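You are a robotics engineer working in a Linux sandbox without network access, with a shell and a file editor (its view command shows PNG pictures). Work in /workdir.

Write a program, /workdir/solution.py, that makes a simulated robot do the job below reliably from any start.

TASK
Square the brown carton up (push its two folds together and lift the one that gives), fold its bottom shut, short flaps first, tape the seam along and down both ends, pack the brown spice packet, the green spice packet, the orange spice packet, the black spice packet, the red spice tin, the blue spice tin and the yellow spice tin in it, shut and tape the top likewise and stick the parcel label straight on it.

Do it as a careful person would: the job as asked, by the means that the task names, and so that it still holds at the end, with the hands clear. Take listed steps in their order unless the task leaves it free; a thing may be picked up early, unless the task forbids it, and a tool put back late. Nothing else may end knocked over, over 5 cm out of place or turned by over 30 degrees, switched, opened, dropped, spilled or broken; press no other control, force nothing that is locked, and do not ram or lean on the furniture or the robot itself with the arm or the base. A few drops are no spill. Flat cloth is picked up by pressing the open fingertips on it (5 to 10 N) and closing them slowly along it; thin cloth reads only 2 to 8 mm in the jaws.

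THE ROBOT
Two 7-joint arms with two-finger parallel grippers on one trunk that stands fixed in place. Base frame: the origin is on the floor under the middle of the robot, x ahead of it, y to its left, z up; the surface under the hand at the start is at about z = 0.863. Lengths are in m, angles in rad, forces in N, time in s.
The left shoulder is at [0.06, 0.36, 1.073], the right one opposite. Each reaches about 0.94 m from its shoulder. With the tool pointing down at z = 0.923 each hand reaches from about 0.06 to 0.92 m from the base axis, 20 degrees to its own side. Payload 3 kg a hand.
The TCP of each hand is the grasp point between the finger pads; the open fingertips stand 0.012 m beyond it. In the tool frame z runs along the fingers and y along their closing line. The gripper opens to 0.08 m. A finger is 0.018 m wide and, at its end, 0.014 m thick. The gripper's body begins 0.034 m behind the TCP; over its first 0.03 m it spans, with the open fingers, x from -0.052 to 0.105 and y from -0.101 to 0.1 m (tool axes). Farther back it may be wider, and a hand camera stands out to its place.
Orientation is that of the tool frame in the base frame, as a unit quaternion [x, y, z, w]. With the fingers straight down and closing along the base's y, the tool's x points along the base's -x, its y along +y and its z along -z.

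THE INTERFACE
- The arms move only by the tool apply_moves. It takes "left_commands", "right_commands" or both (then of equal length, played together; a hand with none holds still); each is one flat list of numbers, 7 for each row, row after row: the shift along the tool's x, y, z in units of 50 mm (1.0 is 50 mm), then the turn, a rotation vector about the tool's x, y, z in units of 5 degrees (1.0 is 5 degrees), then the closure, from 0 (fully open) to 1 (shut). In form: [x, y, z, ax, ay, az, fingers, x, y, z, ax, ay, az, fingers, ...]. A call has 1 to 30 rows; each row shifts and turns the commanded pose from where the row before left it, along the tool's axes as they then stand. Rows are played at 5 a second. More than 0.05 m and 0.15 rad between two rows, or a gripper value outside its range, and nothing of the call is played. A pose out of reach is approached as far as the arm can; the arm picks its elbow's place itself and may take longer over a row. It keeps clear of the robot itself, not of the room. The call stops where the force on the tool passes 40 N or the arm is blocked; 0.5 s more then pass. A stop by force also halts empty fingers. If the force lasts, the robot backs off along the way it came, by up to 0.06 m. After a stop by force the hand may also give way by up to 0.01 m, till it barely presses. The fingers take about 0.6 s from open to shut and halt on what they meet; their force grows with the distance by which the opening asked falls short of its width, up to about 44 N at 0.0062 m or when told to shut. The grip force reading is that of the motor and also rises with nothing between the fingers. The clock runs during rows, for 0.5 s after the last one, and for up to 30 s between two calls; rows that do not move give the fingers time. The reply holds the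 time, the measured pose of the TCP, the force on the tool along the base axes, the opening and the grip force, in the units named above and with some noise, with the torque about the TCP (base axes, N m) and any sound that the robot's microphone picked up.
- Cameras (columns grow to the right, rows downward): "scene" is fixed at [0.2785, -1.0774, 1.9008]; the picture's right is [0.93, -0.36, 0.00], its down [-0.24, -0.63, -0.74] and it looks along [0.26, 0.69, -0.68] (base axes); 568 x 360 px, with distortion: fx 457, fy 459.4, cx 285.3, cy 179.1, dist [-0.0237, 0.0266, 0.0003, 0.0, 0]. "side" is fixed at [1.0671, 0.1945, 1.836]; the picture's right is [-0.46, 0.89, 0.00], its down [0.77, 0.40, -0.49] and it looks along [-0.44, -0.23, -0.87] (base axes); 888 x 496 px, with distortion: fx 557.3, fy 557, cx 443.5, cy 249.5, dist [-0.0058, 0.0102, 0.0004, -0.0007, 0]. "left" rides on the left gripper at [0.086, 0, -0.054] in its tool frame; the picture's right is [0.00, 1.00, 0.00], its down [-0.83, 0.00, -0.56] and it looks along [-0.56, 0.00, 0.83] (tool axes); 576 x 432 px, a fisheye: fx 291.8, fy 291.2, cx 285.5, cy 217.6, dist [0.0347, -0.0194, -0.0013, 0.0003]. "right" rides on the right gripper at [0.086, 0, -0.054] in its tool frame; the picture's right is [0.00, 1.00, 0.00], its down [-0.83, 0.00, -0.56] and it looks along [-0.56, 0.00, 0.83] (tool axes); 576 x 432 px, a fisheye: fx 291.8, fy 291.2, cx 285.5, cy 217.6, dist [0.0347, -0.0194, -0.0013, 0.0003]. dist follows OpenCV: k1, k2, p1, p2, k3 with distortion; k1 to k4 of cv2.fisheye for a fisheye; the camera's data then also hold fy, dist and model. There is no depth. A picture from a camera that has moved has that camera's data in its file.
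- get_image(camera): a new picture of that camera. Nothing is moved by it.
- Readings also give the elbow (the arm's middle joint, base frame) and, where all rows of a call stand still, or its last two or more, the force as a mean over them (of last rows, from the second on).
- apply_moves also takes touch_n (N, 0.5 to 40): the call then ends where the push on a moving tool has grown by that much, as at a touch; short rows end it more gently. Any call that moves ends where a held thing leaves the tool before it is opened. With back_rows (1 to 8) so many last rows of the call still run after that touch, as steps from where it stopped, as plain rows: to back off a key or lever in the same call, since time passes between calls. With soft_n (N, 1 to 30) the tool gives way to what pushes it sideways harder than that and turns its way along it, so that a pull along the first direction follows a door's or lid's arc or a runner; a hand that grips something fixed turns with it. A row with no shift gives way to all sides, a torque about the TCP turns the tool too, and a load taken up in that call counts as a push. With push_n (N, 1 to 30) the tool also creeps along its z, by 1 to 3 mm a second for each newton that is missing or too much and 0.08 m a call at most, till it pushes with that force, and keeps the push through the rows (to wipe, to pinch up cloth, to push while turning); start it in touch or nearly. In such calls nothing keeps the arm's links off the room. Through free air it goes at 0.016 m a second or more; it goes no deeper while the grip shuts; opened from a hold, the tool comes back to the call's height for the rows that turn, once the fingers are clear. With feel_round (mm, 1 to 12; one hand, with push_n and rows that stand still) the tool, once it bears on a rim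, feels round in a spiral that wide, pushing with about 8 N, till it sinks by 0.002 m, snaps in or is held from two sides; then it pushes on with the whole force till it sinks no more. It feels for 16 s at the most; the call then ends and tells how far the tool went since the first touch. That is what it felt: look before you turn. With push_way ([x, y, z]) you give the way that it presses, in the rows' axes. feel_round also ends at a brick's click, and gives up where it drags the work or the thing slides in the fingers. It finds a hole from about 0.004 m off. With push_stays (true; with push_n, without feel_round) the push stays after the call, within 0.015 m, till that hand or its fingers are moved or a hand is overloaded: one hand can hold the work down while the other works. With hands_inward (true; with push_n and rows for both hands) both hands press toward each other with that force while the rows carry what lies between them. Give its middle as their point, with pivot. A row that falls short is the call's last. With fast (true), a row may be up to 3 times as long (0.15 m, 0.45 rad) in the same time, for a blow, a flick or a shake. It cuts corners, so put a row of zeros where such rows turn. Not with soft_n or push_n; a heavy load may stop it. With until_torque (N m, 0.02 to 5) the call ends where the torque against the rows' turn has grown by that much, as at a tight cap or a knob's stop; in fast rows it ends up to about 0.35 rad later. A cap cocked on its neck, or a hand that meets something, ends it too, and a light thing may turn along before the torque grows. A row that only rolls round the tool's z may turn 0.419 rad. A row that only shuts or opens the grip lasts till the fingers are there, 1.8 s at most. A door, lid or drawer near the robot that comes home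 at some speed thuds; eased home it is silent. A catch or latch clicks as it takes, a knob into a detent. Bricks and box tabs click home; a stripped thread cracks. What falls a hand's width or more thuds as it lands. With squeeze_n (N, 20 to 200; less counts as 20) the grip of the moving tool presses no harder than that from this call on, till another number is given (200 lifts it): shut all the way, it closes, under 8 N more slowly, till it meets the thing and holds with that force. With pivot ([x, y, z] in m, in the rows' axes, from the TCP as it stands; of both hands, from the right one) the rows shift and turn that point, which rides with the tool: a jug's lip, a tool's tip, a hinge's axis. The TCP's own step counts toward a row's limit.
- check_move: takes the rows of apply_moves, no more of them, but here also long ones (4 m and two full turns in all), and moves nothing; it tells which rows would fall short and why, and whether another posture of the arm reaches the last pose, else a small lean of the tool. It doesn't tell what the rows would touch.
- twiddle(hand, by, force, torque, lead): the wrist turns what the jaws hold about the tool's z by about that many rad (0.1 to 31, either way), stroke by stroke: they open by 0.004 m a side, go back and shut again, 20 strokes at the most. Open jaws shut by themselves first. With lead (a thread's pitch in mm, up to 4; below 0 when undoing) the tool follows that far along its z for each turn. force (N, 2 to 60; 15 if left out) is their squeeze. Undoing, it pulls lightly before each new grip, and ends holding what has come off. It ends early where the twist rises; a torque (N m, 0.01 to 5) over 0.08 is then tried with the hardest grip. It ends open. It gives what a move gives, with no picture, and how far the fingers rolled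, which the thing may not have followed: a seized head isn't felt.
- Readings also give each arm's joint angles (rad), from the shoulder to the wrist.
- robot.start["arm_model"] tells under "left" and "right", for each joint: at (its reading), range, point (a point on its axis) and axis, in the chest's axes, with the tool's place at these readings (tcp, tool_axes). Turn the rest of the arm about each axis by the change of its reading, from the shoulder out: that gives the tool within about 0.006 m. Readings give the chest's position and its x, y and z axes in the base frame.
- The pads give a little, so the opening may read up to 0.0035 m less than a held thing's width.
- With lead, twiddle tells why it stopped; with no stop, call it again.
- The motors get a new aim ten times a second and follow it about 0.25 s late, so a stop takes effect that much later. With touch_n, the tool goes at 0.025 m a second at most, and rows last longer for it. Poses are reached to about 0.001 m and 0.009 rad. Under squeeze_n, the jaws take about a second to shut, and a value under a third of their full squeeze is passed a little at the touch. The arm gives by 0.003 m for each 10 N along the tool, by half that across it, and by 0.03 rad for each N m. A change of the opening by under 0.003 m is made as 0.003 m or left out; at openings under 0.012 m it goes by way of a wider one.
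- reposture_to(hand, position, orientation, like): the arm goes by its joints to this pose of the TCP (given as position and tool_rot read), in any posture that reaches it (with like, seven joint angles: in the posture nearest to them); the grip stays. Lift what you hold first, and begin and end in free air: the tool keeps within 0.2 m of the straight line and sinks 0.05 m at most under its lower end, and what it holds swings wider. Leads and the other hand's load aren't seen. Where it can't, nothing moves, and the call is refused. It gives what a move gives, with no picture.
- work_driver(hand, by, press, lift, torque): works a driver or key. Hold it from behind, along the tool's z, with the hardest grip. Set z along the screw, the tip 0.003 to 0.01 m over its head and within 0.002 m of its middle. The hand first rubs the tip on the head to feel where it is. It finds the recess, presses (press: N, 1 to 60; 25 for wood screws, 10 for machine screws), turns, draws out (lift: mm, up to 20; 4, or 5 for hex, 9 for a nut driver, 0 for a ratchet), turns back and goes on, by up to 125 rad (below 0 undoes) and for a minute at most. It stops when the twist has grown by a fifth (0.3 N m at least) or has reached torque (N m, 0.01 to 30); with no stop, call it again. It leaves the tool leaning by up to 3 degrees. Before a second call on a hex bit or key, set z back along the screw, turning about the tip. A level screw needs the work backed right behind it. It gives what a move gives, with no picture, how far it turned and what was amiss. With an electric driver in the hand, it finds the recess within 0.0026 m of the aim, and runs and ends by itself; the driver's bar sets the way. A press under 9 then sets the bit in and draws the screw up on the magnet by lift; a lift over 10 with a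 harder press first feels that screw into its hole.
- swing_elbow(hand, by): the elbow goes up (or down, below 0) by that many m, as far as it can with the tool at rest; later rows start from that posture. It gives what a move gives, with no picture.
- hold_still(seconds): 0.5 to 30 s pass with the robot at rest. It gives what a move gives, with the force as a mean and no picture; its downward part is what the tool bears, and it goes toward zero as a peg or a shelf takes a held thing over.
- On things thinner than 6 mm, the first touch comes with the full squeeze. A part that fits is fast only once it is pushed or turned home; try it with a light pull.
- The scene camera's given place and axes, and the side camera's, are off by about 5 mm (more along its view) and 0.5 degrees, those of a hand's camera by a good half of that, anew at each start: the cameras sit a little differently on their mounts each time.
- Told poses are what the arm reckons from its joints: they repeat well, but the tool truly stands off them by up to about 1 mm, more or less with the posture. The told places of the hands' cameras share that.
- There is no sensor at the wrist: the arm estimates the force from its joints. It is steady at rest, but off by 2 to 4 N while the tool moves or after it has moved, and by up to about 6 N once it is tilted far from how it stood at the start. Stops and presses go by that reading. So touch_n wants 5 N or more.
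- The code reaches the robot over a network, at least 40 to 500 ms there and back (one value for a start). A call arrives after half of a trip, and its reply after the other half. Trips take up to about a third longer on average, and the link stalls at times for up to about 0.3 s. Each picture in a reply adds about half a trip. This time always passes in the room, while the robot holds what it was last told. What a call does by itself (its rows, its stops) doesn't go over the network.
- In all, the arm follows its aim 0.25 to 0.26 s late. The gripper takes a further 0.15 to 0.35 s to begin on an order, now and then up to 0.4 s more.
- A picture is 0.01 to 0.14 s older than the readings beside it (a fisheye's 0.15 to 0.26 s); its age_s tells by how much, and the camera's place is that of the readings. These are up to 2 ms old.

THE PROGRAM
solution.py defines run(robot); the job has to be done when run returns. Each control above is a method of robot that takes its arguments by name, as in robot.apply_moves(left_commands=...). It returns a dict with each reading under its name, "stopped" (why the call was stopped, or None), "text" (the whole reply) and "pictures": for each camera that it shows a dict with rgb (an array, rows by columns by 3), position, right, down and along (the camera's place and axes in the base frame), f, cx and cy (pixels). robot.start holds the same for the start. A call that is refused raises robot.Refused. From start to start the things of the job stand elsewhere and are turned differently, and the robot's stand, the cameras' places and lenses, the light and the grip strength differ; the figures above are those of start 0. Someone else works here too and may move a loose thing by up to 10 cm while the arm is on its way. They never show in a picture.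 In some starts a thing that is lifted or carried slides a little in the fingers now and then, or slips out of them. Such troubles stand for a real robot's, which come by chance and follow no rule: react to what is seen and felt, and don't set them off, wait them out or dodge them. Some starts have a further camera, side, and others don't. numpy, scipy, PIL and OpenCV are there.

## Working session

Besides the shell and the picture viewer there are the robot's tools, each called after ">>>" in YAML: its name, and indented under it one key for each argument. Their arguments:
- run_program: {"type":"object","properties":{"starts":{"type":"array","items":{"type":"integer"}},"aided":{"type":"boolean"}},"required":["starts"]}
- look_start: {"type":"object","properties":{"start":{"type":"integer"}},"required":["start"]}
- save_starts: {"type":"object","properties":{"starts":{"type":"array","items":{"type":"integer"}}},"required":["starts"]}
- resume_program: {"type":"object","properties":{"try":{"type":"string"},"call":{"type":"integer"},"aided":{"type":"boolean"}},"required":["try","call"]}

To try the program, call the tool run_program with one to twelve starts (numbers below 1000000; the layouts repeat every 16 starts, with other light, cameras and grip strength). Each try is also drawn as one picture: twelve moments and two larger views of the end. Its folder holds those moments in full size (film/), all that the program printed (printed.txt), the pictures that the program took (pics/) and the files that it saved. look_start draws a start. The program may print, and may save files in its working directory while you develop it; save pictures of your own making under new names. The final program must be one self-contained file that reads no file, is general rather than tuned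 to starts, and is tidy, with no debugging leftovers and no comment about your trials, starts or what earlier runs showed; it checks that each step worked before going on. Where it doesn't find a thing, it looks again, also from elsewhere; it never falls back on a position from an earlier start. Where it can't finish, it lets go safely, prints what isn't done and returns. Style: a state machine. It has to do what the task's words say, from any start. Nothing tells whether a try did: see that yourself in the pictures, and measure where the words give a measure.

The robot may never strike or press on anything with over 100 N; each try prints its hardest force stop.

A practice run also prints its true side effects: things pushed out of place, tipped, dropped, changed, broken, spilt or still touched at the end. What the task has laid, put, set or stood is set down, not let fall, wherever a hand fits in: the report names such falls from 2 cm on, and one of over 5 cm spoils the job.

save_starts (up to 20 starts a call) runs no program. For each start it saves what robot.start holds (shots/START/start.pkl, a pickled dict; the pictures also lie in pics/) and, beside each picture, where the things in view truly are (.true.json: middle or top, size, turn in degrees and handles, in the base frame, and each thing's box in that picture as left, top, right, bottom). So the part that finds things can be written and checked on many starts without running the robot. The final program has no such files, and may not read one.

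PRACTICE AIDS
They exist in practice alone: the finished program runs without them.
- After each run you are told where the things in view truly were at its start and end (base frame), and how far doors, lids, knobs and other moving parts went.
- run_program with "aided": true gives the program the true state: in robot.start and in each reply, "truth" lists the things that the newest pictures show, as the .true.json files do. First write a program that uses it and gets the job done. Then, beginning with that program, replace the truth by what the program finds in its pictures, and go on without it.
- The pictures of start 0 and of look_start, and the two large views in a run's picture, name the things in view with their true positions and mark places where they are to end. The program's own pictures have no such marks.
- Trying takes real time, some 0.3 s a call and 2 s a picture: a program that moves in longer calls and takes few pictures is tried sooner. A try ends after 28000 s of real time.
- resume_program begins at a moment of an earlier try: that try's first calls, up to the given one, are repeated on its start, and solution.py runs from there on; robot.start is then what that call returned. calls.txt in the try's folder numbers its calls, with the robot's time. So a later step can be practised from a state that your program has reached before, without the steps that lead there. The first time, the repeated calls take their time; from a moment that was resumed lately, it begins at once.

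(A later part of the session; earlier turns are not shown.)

```bash
cd /workdir && python3 dev/tr.py 089 190 500 | grep -E 'left.*(pac|tin)' | awk '{k=$0; sub(/^[0-9]+ [a-z]+ /,"",k); if(k!=p) print; p=k}' | cut -c1-230; grep -E '^(!!|\.\. (box|push)|==)' runs/089*/log.txt | cut -c1-100 | tr '\n' ';'
```

```text
198 left C(0.521,-0.048) y143.0 pac(-6,38,23) y-90 t0
218 left C(0.538,-0.062) y143.0 pac(-20,39,25) y-90 t6
234 left C(0.539,-0.062) y143.0 pac(-86,45,26) y-69 t0
248 left C(0.539,-0.062) y143.0 pac(-86,45,26) y-69 t0 pac(32,37,26) y89 t8
263 left C(0.539,-0.062) y143.0 pac(-86,45,26) y-69 t0 pac(90,43,26) y74 t0
277 left C(0.538,-0.061) y144.0 pac(-87,44,26) y-70 t0 pac(89,44,26) y74 t0 pac(32,38,26) y-90 t9
286 left C(0.529,-0.056) y144.0 pac(-87,45,26) y-70 t0 pac(95,47,26) y82 t0 pac(48,41,26) y82 t0
302 left C(0.529,-0.056) y144.0 pac(-87,45,26) y-70 t0 pac(95,47,26) y82 t0 pac(48,41,26) y82 t0 pac(-13,40,24) y-90 t5
316 left C(0.529,-0.056) y144.0 pac(-87,45,26) y-70 t0 pac(94,46,26) y82 t0 pac(48,41,26) y82 t0 pac(-14,40,24) y-90 t5 tin(-22,-31,25) y-14 t6
331 left C(0.529,-0.056) y144.0 pac(-87,45,26) y-70 t0 pac(94,46,26) y82 t0 pac(48,41,26) y82 t0 pac(-14,40,24) y-90 t5 tin(-89,-30,27) y-11 t0
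345 left C(0.529,-0.056) y144.0 pac(-87,45,26) y-70 t0 pac(94,46,26) y82 t0 pac(48,41,26) y82 t0 pac(-14,40,24) y-90 t5 tin(-89,-30,27) y-11 t0 tin(33,-30,26) y23 t9
359 left C(0.529,-0.056) y144.0 pac(-87,45,26) y-70 t0 pac(95,47,26) y82 t0 pac(48,41,26) y82 t0 pac(-14,40,24) y-90 t5 tin(-89,-30,27) y-11 t0 tin(90,-31,27) y25 t0
375 left C(0.529,-0.056) y144.0 pac(-87,45,26) y-70 t0 pac(94,46,26) y82 t0 pac(48,41,26) y82 t0 pac(-13,40,24) y-90 t5 tin(-89,-30,27) y-11 t0 tin(90,-31,27) y25 t0 tin(0,-29,23) y11 t0
== pack (top, try 0) @176;.. box shift -0 score 0.63 err (-1,-2);.. push False;.. box shift -21 score 0.63 err (-2,-2);.. push True;.. box shift -1 score 0.59 err (-1,-2);== pack (top, try 0) @232;.. box shift -0 score 0.65 err (-1,-2);.. push True;.. box shift -0 score 0.59 err (-1,-2);== pack (top, try 0) @261;.. box shift 0 score 0.65 err (-1,-2);.. push True;.. box shift 12 score 0.59 err (-1,-1);== pack (top, try 0) @284;.. box shift -0 score 0.66 err (-1,-1);== pack (top, try 0) @300;.. box shift 0 score 0.67 err (-1,-2);.. push True;.. box shift -0 score 0.51 err (-1,-1);== pack (top, try 0) @329;.. box shift -0 score 0.66 err (-1,-2);.. push True;.. box shift 0 score 0.51 err (-1,-1);== pack (top, try 0) @357;.. box shift -0 score 0.66 err (-1,-2);== pack (top, try 0) @373;== end @375;
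```

```bash
cd /workdir; ls; wc -l dev/*.py; cat dev/mk.sh
```

```text
__pycache__
dev
pics
runs
shots
solution.py
start0
v
   199 dev/a_motion.py
   270 dev/b_sight.py
    43 dev/base0.py
   252 dev/c_room.py
    38 dev/cam.py
   863 dev/d_job.py
    21 dev/data.py
     5 dev/ed.py
    11 dev/gaps.py
    53 dev/kin.py
    22 dev/lay.py
     3 dev/lib.py
    63 dev/mock.py
     2 dev/mockhook.py
    15 dev/mont.py
    34 dev/ov.py
    44 dev/plan.py
     8 dev/res.py
    12 dev/sum.py
    18 dev/tr.py
   115 dev/z_dev.py
  2091 total
#!/bin/bash
# build dev solution: parts + harness + experiment from stdin
cd /workdir; cat dev/[a-y]_*.py dev/z_dev.py - > solution.py; python3 -m py_compile solution.py
```

```bash
cd /workdir; cat dev/a_motion.py dev/b_sight.py
```

```text
import collections
import contextlib
import functools
import itertools
import math
import numpy as np
import cv2
from scipy.optimize import least_squares, minimize
from scipy.spatial.transform import Rotation

X, Y, Z = np.eye(3)
HANDS = ("left", "right")
SIDE = {"left": 1, "right": -1}
TABLE = 0.863


def sind(a):
    return math.sin(math.radians(a))


def cosd(a):
    return math.cos(math.radians(a))


def unit(v):
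    v = np.asarray(v, float)
    return v / np.linalg.norm(v)


def turn(axis, deg):
    return Rotation.from_rotvec(unit(axis) * math.radians(deg)).as_matrix()


def tool(along, camera):
    """Tool axes with the fingers pointing along `along` and the camera on the side `camera`."""
    z = unit(along)
    x = unit(np.asarray(camera, float) - z * np.dot(camera, z))
    return np.column_stack([x, np.cross(z, x), z])


def down(yaw=0.0, pitch=0.0):
    return turn(Z, yaw) @ turn(Y, -pitch) @ tool(-Z, -X)


SHOULDER = {"left": np.array([0.06, 0.36, 1.073]), "right": np.array([0.06, -0.36, 1.073])}


def wrap(deg, middle=0.0, period=360.0):
    return (deg - middle + period / 2) % period - period / 2 + middle


def heading(v):
    return math.degrees(math.atan2(v[1], v[0]))


def easy_yaw(hand, p):
    """The yaw at which the last joint stands in the middle of its range."""
    return heading(p - SHOULDER[hand]) + (-45 if hand == "left" else 45)


def split(hand, p, R):
    """A pose as seven numbers that can be blended without passing the wrist's limit: place, tilt and yaw."""
    axis = np.cross(-Z, R[:, 2])
    tilt = axis / max(np.linalg.norm(axis), 1e-9) * math.acos(np.clip(-R[2, 2], -1, 1))
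    camera = Rotation.from_rotvec(-tilt).apply(R[:, 0])
    return np.array([*p, *tilt, wrap(heading(-camera), easy_yaw(hand, p))])


def join(v):
    return np.array(v[:3]), Rotation.from_rotvec(v[3:6]).as_matrix() @ down(v[6])


def duration(a, b, speed, spin):
    """Seconds from one pose to another. Near the table the hand sinks slowly enough to stop in time."""
    sinking = (a[0][2] - b[0][2]) / 0.08 if b[0][2] < TABLE + 0.25 else 0
    return max(np.linalg.norm(b[0] - a[0]) / speed, Rotation.from_matrix(a[1].T @ b[1]).magnitude() / spin, sinking)


class Trouble(Exception):
    """A step did not go as planned."""


class Slipped(Trouble):
    """The jaws have lost what they held."""


class Arms:
    """Plays paths on one or both hands and keeps track of what they were last told.

    A path is a list of steps (position, axes, opening); what is None or left out stays as it is."""

    def __init__(self, robot):
        self.robot, self.last = robot, robot.start
        self.told_opening = {h: min(self.opening(h), 0.08) for h in HANDS}
        self.aim = {h: self.pose(h) for h in HANDS}
        self.heard, self.loaded = "", ()

    def pose(self, hand):
        return np.array(self.last[hand + "_position"], float), Rotation.from_quat(self.last[hand + "_tool_rot"]).as_matrix()

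    def force(self, hand):
        return np.array(self.last[hand + "_ft_force"], float)

    def opening(self, hand):
        return self.last[hand + "_opening"]

    def filled(self, hand, path):
        steps = [(*self.aim[hand], self.told_opening[hand])]
        for step in path:
            steps.append(tuple(old if new is None else new for old, new in itertools.zip_longest(steps[-1], step)))
        return [(np.asarray(p, float), R, opening) for p, R, opening in steps]

    def move(self, speed=0.15, spin=0.65, **options):
        """Plays the paths given as left= and right=. Tells whether a touch that was asked for ended them."""
        paths = {h: self.filled(h, options.pop(h)) for h in HANDS if h in options}
        rows = {h: [] for h in paths}
        for legs in zip(*(zip(path, path[1:]) for path in paths.values())):
            n = max(1, math.ceil(5 * max(duration(a, b, speed, spin) for a, b in legs) - 1e-6))
            for h, ((p, R, _), (q, Q, opening)) in zip(paths, legs):
                step = Rotation.from_matrix(R.T @ Q).as_rotvec() / n
                for _ in range(n):
                    rows[h].append([*(R.T @ (q - p) / n / 0.05), *np.degrees(step) / 5, np.clip(1 - opening / 0.08, 0, 1)])
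                    R = R @ Rotation.from_rotvec(step).as_matrix()
        for i in range(0, len(rows[next(iter(rows))]), 30):
            self.last = self.robot.apply_moves(**{h + "_commands": np.ravel(rows[h][i:i + 30]).tolist() for h in rows}, **options)
            self.heard += " ".join(line for line in self.last["text"].splitlines() if "heard" in line)
            if self.last["stopped"]:
                break
        stopped = self.last["stopped"]
        short = "push_n" not in options and any(np.linalg.norm(self.pose(h)[0] - path[-1][0]) > 0.02 for h, path in paths.items())
        for h, path in paths.items():
            self.aim[h] = self.pose(h) if stopped or short or "push_n" in options else path[-1][:2]
            self.told_opening[h] = path[-1][2]
        if stopped and "as much as was asked" in stopped:
            return True
        if stopped and "left the tool" in stopped:
            self.loaded = tuple(h for h in self.loaded if f"({h} hand)" not in stopped)
            raise Slipped("the held thing has slipped out")
        if stopped or short:
            raise Trouble(stopped or "a pose was out of reach")
        return False

    def wait(self, seconds):
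        self.last = self.robot.hold_still(seconds=seconds)

    def sweep(self, poses, keys, speed=0.15, spin=0.65, **options):
        """Moves through `keys`; `poses` turns the numbers of a key, or any blend of two, into a step for each hand."""
        keys = np.array(keys, float).reshape(len(keys), -1)
        steps = [poses(*keys[0])]
        for a, b in zip(keys, keys[1:]):
            fine = [poses(*key) for key in np.linspace(a, b, 9)]
            seconds = 8 * max(duration(u[h], v[h], speed, spin) for u, v in zip(fine, fine[1:]) for h in u)
            steps += [poses(*key) for key in np.linspace(a, b, max(1, math.ceil(seconds * 5.05)) + 1)[1:]]
        return self.move(speed, spin, **{h: [step[h] for step in steps] for h in steps[0]}, **options)

    def travel(self, speed=0.22, spin=0.72, **paths):
        """Like move, for free air: turns each hand the way round that its wrist allows, and lets it settle."""
        keys = np.hstack([[[*split(h, p, R), opening] for p, R, opening in self.filled(h, [*path, (), ()])] for h, path in paths.items()])
        self.sweep(lambda *v: {h: (*join(v[8 * i:8 * i + 7]), v[8 * i + 7]) for i, h in enumerate(paths)}, keys, speed, spin)

    def press(self, hand, way, newtons, rows=8):
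        """Pushes along `way` and keeps that push until the hand is next moved."""
        self.move(**{hand: [()] * rows}, push_n=newtons, push_way=(self.aim[hand][1].T @ unit(way)).tolist(), push_stays=True)

    def raise_elbow(self, hand):
        """An elbow that has sagged inward would be in the other arm's way."""
        p, R = self.pose(hand)
        inward = SIDE[hand] * unit(np.cross(p - 0.21 * R[:, 2] - SHOULDER[hand], Z))
        if (self.last[hand + "_elbow"] - SHOULDER[hand]) @ inward > 0.05:
            self.last = self.robot.swing_elbow(hand=hand, by=0.15)

    def unwind(self, hand):
        """High over the table: sets the elbow back on top where the joints of the upper arm have wound up."""
        (p, R), joints = self.aim[hand], self.last[hand + "_joint angles"]
        if abs(joints[2]) > 0.4 and p[2] > TABLE + 0.27:
            like = [math.radians(heading(p - 0.21 * R[:, 2] - SHOULDER[hand])), -0.3, 0, 2, 0, 1.3, joints[6]]
            with contextlib.suppress(self.robot.Refused):
                self.last = self.robot.reposture_to(hand=hand, position=p.tolist(), orientation=Rotation.from_matrix(R).as_quat().tolist(), like=like)
                self.aim[hand] = self.pose(hand)

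    def trim(self, *hands):
        """In free air: takes out whatever lies between where the hands were told to be and where they are."""
        goals = {h: [self.aim[h]] * 2 for h in hands}
        self.aim.update({h: self.pose(h) for h in hands})
        self.move(**goals)

    def shut(self, *hands, newtons=200):
        self.move(**{h: [(None, None, 0.0)] * 5 for h in hands}, squeeze_n=newtons)

    def check_grip(self, hand, least):
        if self.opening(hand) < least:
            self.loaded = ()
            raise Slipped("there is nothing in the fingers")

    def lower(self):
        """Lowers the load until it stands on something."""
        depth = min(self.aim[h][0][2] for h in self.loaded) - TABLE - 0.02
        self.move(**{h: [(self.aim[h][0] - depth * Z,)] for h in self.loaded}, touch_n=6)
        self.loaded = ()


# ---------------------------------------------------------------- the shapes of things

HALF_L, HALF_W, FLAP = 0.122, 0.0875, 0.085
ITEMS = ("brown", "green", "orange", "black", "red", "blue", "yellow")
TINS = ITEMS[4:]


def block(x0, x1, y0, y1, z0, z1):
    return np.array([(x, y, z) for z in (z0, z1) for x in (x0, x1) for y in (y0, y1)], float)


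def drum(x, y, r, z0, z1, arc=range(0, 360, 20)):
    return np.array([(x + r * cosd(a), y + r * sind(a), z) for z in (z0, z1) for a in arc])


def drawing(*corners):
    """A drawing on the leaning page of the leaflet, from its corners as (sideways, height)."""
    return np.array([(h / 2, -u, h) for u, h in corners])


def on_edge(hub_side):
    """The tape gun standing on its edge, with the roll's hub to the left (1) or right (-1)."""
    pitch = {1: 20, -1: -6.6}[hub_side]
    axes = np.array([(cosd(pitch), sind(pitch), 0), (0, 0, hub_side), hub_side * np.array([sind(pitch), -cosd(pitch), 0])])
    parts = [("orange", drum(0.1315, 0.027, 0.053, 0.004, 0.054)), ("red", block(-0.067, 0.067, -0.011, 0.011, 0.016, 0.042))]
    return [(colour, (corners - (-0.067, 0.011 * hub_side, 0.029)) @ axes.T - 0.067 * X) for colour, corners in parts]


HUB_SIDE = {"gun on its roll": 1, "gun on its roller": -1}
# A thing is a list of convex parts, each with its colour, in the thing's own axes and above the table.
SHAPES = {
    **{name: [(name, block(-0.035, 0.035, -0.022, 0.022, 0, 0.038))] for name in ITEMS[:4]},
    **{name: [(name, drum(0, 0, 0.0235, 0.008, 0.039))] for name in TINS},
    "flat": [("card", block(-0.206, 0.206, -0.1355, 0.1355, 0, 0.01))],
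    "gun": [("red", drum(0.1315, 0.027, 0.036, 0.054, 0.055)), ("red", block(-0.067, 0.067, -0.011, 0.011, 0.016, 0.042))],
    "gun upside down": [("red", drum(0.1315, -0.027, 0.036, 0.054, 0.055, range(210, 331, 20))),
                        ("red", block(-0.067, 0.052, -0.011, 0.011, 0.01, 0.036))],
    **{form: on_edge(side) for form, side in HUB_SIDE.items()},
    "feeder": [("dark", block(-0.028, 0.08, -0.059, 0.059, 0, 0.074)), ("print", block(-0.057, 0.057, -0.038, 0.038, 0.075, 0.075))],
    "label": [("pale", block(-0.038, 0.057, -0.038, 0.038, 0.105, 0.105))],
    "leaflet": [("ink", drawing((-0.146, 0.055), (-0.113, 0.082), (-0.05, 0.062), (-0.052, 0.035), (-0.085, 0.013), (-0.144, 0.033))),
                ("ink", drawing((0.054, 0.014), (0.054, 0.076), (0.151, 0.076), (0.151, 0.014))),
                ("ink", drawing((-0.097, 0.142), (-0.065, 0.158), (-0.005, 0.14), (-0.006, 0.115), (-0.035, 0.097), (-0.094, 0.118)))],
}
FALLEN = {"gun": ["gun upside down", *HUB_SIDE]}
YAWS = {**{name: range(0, 180, 20) for name in ITEMS}, **dict.fromkeys(TINS, [0]),
        "flat": range(0, 180, 6), "gun": range(0, 360, 10), "feeder": range(-45, 46, 10), "leaflet": range(-40, 41, 5)}


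def lying_tube(angle):
    """The opened carton on its side, about the middle of its lower wall, with its narrow walls at that angle."""
    corners = block(-0.1233, 0.1233, -0.1355, 0.1355, 0, 1)
    return [("card", corners * [1, 1, 0.007 + 0.171 * sind(angle)] + 0.171 * cosd(angle) * corners[:, 2:] * X)]


def standing(height, angle):
    """The upright carton, with its upper long flaps hinged at that height and folded in by that angle."""
    ridge, top = 0.088 - FLAP * sind(angle), height + FLAP * cosd(angle) + 0.001
    return [("card", np.vstack([block(-0.1205, 0.1205, -0.087, 0.087, height - 0.101, height),
                                block(-0.121, 0.121, -0.079, 0.079, 0, height if angle else top),
                                block(-0.112, 0.112, -0.087, 0.087, 0, height), block(-0.112, 0.112, -ridge, ridge, top, top)]))]


def placed(points, pose):
    """Points of a thing in the base frame, for its pose: x, y, yaw and, for a carton that is not quite square, skew."""
    yaw, skewed = pose[2], sum(pose[2:])
    return np.asarray(points, float) @ [[cosd(yaw), sind(yaw), 0], [-sind(skewed), cosd(skewed), 0], Z] + [pose[0], pose[1], TABLE]


# ---------------------------------------------------------------- sight

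# Hue, its spread, and the saturation from which a colour counts in full.
HUES = {"brown": (19, 5, 0.48), "green": (96, 22, 0.33), "orange": (31, 5, 0.6), "red": (1, 8, 0.48),
        "blue": (220, 20, 0.42), "yellow": (48, 7, 0.68), "card": (29, 10, 0.3), "ink": (26, 14, 0.28)}
CELL = 0.004
AREA = np.stack(np.meshgrid(np.arange(0.15, 1.15, CELL), np.arange(-0.85, 0.65, CELL), [TABLE], indexing="ij"), -1)[:, :, 0]


def ramp(v, none, full):
    return np.clip((v - none) / (full - none), 0, 1)


class View:
    """A picture of a hand camera, with its colours taken relative to those of the bare table."""

    def __init__(self, picture, hand, opening, mount):
        self.picture, self.hand = picture, hand
        self.remount(mount)
        rgb = cv2.GaussianBlur(np.float32(picture["rgb"]), (0, 0), 0.8)
        row, column = np.indices(rgb.shape[:2]) - np.array([picture["cy"], picture["cx"]])[:, None, None]
        aside = abs(column) - 1180 * opening
        finger = (row > 64) & (aside > -10) & (aside < 58 + 1.1 * (row - 64))
        self.hidden = finger | (row > 155) | (np.hypot(row, column) > 1.07 * picture["f"])
        self.maps = {}

        bare = self.sample(rgb, AREA[40:190:3, 70:295:3]).reshape(-1, 3)
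        bare = bare[~np.isnan(bare[:, 0])]
        bare = bare[bare.min(1) >= 0.8 * bare.max(1)] if len(bare) > 200 else rgb.reshape(-1, 3)
        white = np.median(bare[bare[:, 1] >= np.median(bare[:, 1])], axis=0)
        self.hue, saturation, self.value = cv2.split(cv2.cvtColor(np.float32(rgb / white), cv2.COLOR_RGB2HSV))
        self.saturation = saturation * self.value / (self.value + 0.04)

    def remount(self, mount):
        """Corrects the camera's told place by a shift and a small turn in its own axes."""
        told = np.array([self.picture[k] for k in ("right", "down", "along")], float)
        self.eye = self.picture["position"] + mount[:3] @ told
        self.axes = Rotation.from_rotvec(mount[3:]).as_matrix().T @ told
        self.plans = {}

    def cast(self, points):
        """The places on the table that these points hide."""
        return self.eye + (points - self.eye) * ((self.eye[2] - TABLE) / np.maximum(self.eye[2] - points[:, 2:], 0.01))

    def sample(self, image, points):
        """What a picture-sized array holds where the points show, and NaN where they don't."""
        x, y, z = np.moveaxis((points - self.eye) @ self.axes.T, -1, 0)
        c, r = self.picture, np.maximum(np.hypot(x, y), 1e-9)
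        angle = np.minimum(np.arctan2(r, z), 1.3)
        scale = angle * np.polyval([*c["dist"][::-1], 1], angle ** 2) / r
        u, v = np.float32(x * scale * c["f"] + c["cx"]), np.float32(y * scale * c["fy"] + c["cy"])
        values = cv2.remap(image, u, v, cv2.INTER_LINEAR, borderMode=cv2.BORDER_REPLICATE)
        values[cv2.remap(self.hidden.view(np.uint8), u, v, cv2.INTER_NEAREST, borderValue=1) > 0] = np.nan
        return values

    def likeness(self, colour):
        """From 0 to 1 for each pixel."""
        if colour not in self.maps:
            if colour in HUES:
                hue, spread, full = HUES[colour]
                like = np.exp(-0.5 * (wrap(self.hue - hue) / spread) ** 2) * ramp(self.saturation, 0.05, full)
                like = like * (ramp(self.saturation, 0.75, 0.5) if colour == "card" else 1)
            elif colour == "black":
                like = cv2.morphologyEx(ramp(self.value, 0.75, 0.27) * ramp(self.saturation, 0.45, 0.25), cv2.MORPH_CLOSE, np.ones((7, 7)))
            elif colour == "dark":
                like = ramp(self.value, 0.75, 0.4) * ramp(self.saturation, 0.45, 0.25)
            elif colour == "bright":
                like = ramp(self.value, 0.55, 0.85) * ramp(self.saturation, 0.28, 0.12)
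            elif colour == "pale":
                like = ramp(self.value, 0.35, 0.6) * ramp(self.saturation, 0.28, 0.12)
            else:
                like = 1 - self.likeness("dark")
            self.maps[colour] = np.float32(like)
        return self.maps[colour]

    def learn(self, colour, points):
        """Takes all that differs from the usual colour at these points as a colour of its own."""
        hue, saturation = (np.nanmedian(self.sample(channel, points)) for channel in (self.hue, self.saturation))
        self.maps[colour] = np.float32(1 - np.exp(-0.5 * ((wrap(self.hue - hue) / 7) ** 2 + ((self.saturation - saturation) / 0.12) ** 2)))

    def contrast(self, colour, corners, reach):
        """Round the outline of a convex part: by how much more of its colour there is just inside than just outside."""
        ahead = corners.mean(0) - self.eye
        plane = tool(ahead, self.axes[0])[:, :2]
        rays = corners - self.eye
        flat = rays @ plane * (ahead @ ahead / np.maximum(rays @ ahead, 1e-3))[:, None]
        hull = flat[cv2.convexHull(np.float32(flat), returnPoints=False)[:, 0]]
        edges = np.roll(hull, -1, axis=0) - hull
        lengths = np.linalg.norm(edges, axis=1) + 1e-9
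        ends = np.cumsum(lengths)
        along = (np.arange(90) + 0.5) / 90 * ends[-1]
        k = np.searchsorted(ends, along)
        way = edges[k] / lengths[k, None]
        points = hull[k] + way * (along - ends[k] + lengths[k])[:, None]
        offsets = reach * np.array([-7, -5, -3, -1, 1, 3, 5, 7])[:, None, None] / 8
        values = self.sample(self.likeness(colour), self.eye + ahead + (points + offsets * way[:, ::-1] * [1, -1]) @ plane.T)
        steps = values[:4].mean(0) - values[4:].mean(0)
        return steps[~np.isnan(steps)]


def plan(views, colour, height):
    """A map, seen from above, of where a colour shows at some height over the table."""
    for v in views:
        if (colour, height) not in v.plans:
            v.plans[colour, height] = v.sample(v.likeness(colour), AREA + height * Z)
    maps = np.array([v.plans[colour, height] for v in views])
    return np.nansum(maps, axis=0) / np.maximum((~np.isnan(maps)).sum(0), 1).astype(np.float32)


def agreement(views, parts, pose, reach=0.005):
    """How well a thing at that pose explains the pictures: near 1 at best, near 0 where it is not there or not in sight."""
    steps = np.concatenate([v.contrast(colour, placed(corners, pose), reach) for colour, corners in parts for v in views])
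    return float(steps.sum() / max(len(steps), 45 * len(parts)))


def refine(views, parts, pose, spread=0.012):
    """The pose near this one that explains the pictures best, and its agreement."""
    size = max(np.ptp(np.vstack([c for _, c in parts])[:, :2], axis=0)) / 2
    for reach in np.geomspace(spread, 0.005, 2 if spread < 0.02 else 3):
        simplex = np.vstack([pose, pose + np.diag([reach, reach] + [math.degrees(reach / size)] * (len(pose) - 2)) * 0.6])
        best = minimize(lambda p: -agreement(views, parts, p, reach), pose, method="Nelder-Mead",
                        options={"initial_simplex": simplex, "xatol": 0.1, "fatol": 0.001, "maxfev": 30 * len(pose)})
        pose = best.x
    return pose, -best.fun


def search(views, parts, yaws, where):
    """The best pose for a thing among the cells `where`, and its agreement."""
    scores = []
    for yaw in yaws:
        total = 0
        for colour, corners in parts:
            cells = placed(corners, (0, 0, yaw))[:, 1::-1] / CELL
            n = int(abs(cells).max()) + 6
            inside = cv2.fillConvexPoly(np.zeros((2 * n + 1, 2 * n + 1), np.float32), cv2.convexHull(np.int32(np.round(cells + n))), 1)
            round_it = cv2.dilate(inside, np.ones((7, 7))) - inside
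            height = round(float(corners[:, 2].max() if len(corners) > 6 else corners[:, 2].mean()), 3)
            total = total + cv2.filter2D(plan(views, colour, height), -1, inside / inside.sum() - round_it / round_it.sum())
        scores.append(total)
    best, found = np.where(where, np.max(scores, axis=0), -9), []
    while len(found) < (2 if any(a > 0.25 for _, a in found) else 8):
        i, j = np.unravel_index(np.argmax(best), best.shape)
        starts = [np.array([*AREA[i, j, :2], yaw]) for yaw in yaws]
        pose, score = refine(views, parts, max(starts, key=lambda pose: agreement(views, parts, pose, 0.012)))
        found.append((pose, score * (np.linalg.norm(AREA[where][:, :2] - pose[:2], axis=1).min() < 0.008)))
        best[max(i - 10, 0):i + 11, max(j - 10, 0):j + 11] = -9
    return max(found, key=lambda f: f[1])


def find_mounts(views):
    """How the two cameras truly sit on the hands: so that all views agree on where the table's pattern lies."""
    step = 0.0015
    cells = np.stack(np.meshgrid(np.arange(0.25, 0.95, step), np.arange(-0.6, 0.45, step), [TABLE], indexing="ij"), -1)[:, :, 0]
    patterns, bare = [], []
    for v in views:
        value = np.nan_to_num(v.sample(v.value, cells)) + 0.01
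        patterns.append(np.uint8(np.clip(128 + 400 * (value / cv2.GaussianBlur(value, (0, 0), 8) - 1), 0, 255)))
        bare.append(cv2.erode(np.uint8(v.sample(v.likeness("pale"), cells) > 0.5), np.ones((25, 25))))
    pairs = []
    for a, b in itertools.combinations(range(len(views)), 2):
        here = cv2.goodFeaturesToTrack(patterns[a], 40, 0.1, 25, mask=bare[a] & bare[b], blockSize=15)
        if here is not None:
            there, found, _ = cv2.calcOpticalFlowPyrLK(patterns[a], patterns[b], here, None, winSize=(27, 27), maxLevel=2)
            ends = [cells[0, 0] + step * p[found > 0] @ np.array([Y, X]) for p in (here, there)]
            pairs.append([(views[k], (p - views[k].eye) @ views[k].axes.T) for k, p in zip((a, b), ends)])

    def misfit(sigmas):
        mounts = dict(zip(HANDS, sigmas.reshape(2, 6) * np.repeat([0.003, 0.005], 3)))
        for v in views:
            v.remount(mounts[v.hand])
        gaps = [np.subtract(*(v.cast(v.eye + rays @ v.axes) for v, rays in pair))[:, :2].ravel() for pair in pairs]
        return np.concatenate([sigmas, *(g / 0.001 for g in gaps)]), mounts

    return misfit(least_squares(lambda s: misfit(s)[0], np.zeros(12), loss="cauchy").x)[1]


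def table_corner(views):
    """The pose of the table's near left corner, from where its bright top ends."""
    ahead, aside = np.arange(0.13, 0.85, CELL), np.arange(-0.3, 0.6, CELL)
    cells, best = np.stack(np.meshgrid(ahead, aside, [0], indexing="ij"), -1)[:, :, 0], (-np.inf, None)
    for yaw in range(-6, 7):
        bright = np.array([v.sample(v.likeness("bright"), placed(cells, (0, 0, yaw))) for v in views])
        bright = np.nansum(bright, axis=0) / np.maximum((~np.isnan(bright)).sum(0), 1)
        near = np.convolve(bright[:, aside < 0.3].mean(1), [1, 1, 1, 0, -1, -1, -1], "same") * (ahead > 0.15) * (ahead < 0.34)
        left = np.convolve(bright[ahead > 0.35].mean(0), [-1, -1, -1, 0, 1, 1, 1], "same") * (aside > 0.3)
        corner = placed((ahead[near.argmax()], aside[left.argmax()], 0), (0, 0, yaw))
        best = max(best, (near.max() + left.max(), (*corner[:2], yaw)), key=lambda b: b[0])
    return best[1]


def slotted_end(views, pose):
    """The flat carton's pose, turned so that its x runs from the narrow upper wall to the wide one."""
    slots = np.array([(-0.033, y, 0.009) for y in np.linspace(0.06, 0.125, 8) for y in (y, -y)])

    def shade(yaw):
        across = placed(slots, (*pose[:2], yaw)) + np.linspace(-0.008, 0.008, 9)[:, None, None] * (turn(Z, yaw) @ X)
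        values = np.hstack([v.sample(v.value, across) for v in views])
        return np.nanmean(values.min(0) / values.max(0))
    return np.array([*pose[:2], wrap(min((pose[2], pose[2] + 180), key=shade), -90)])
```

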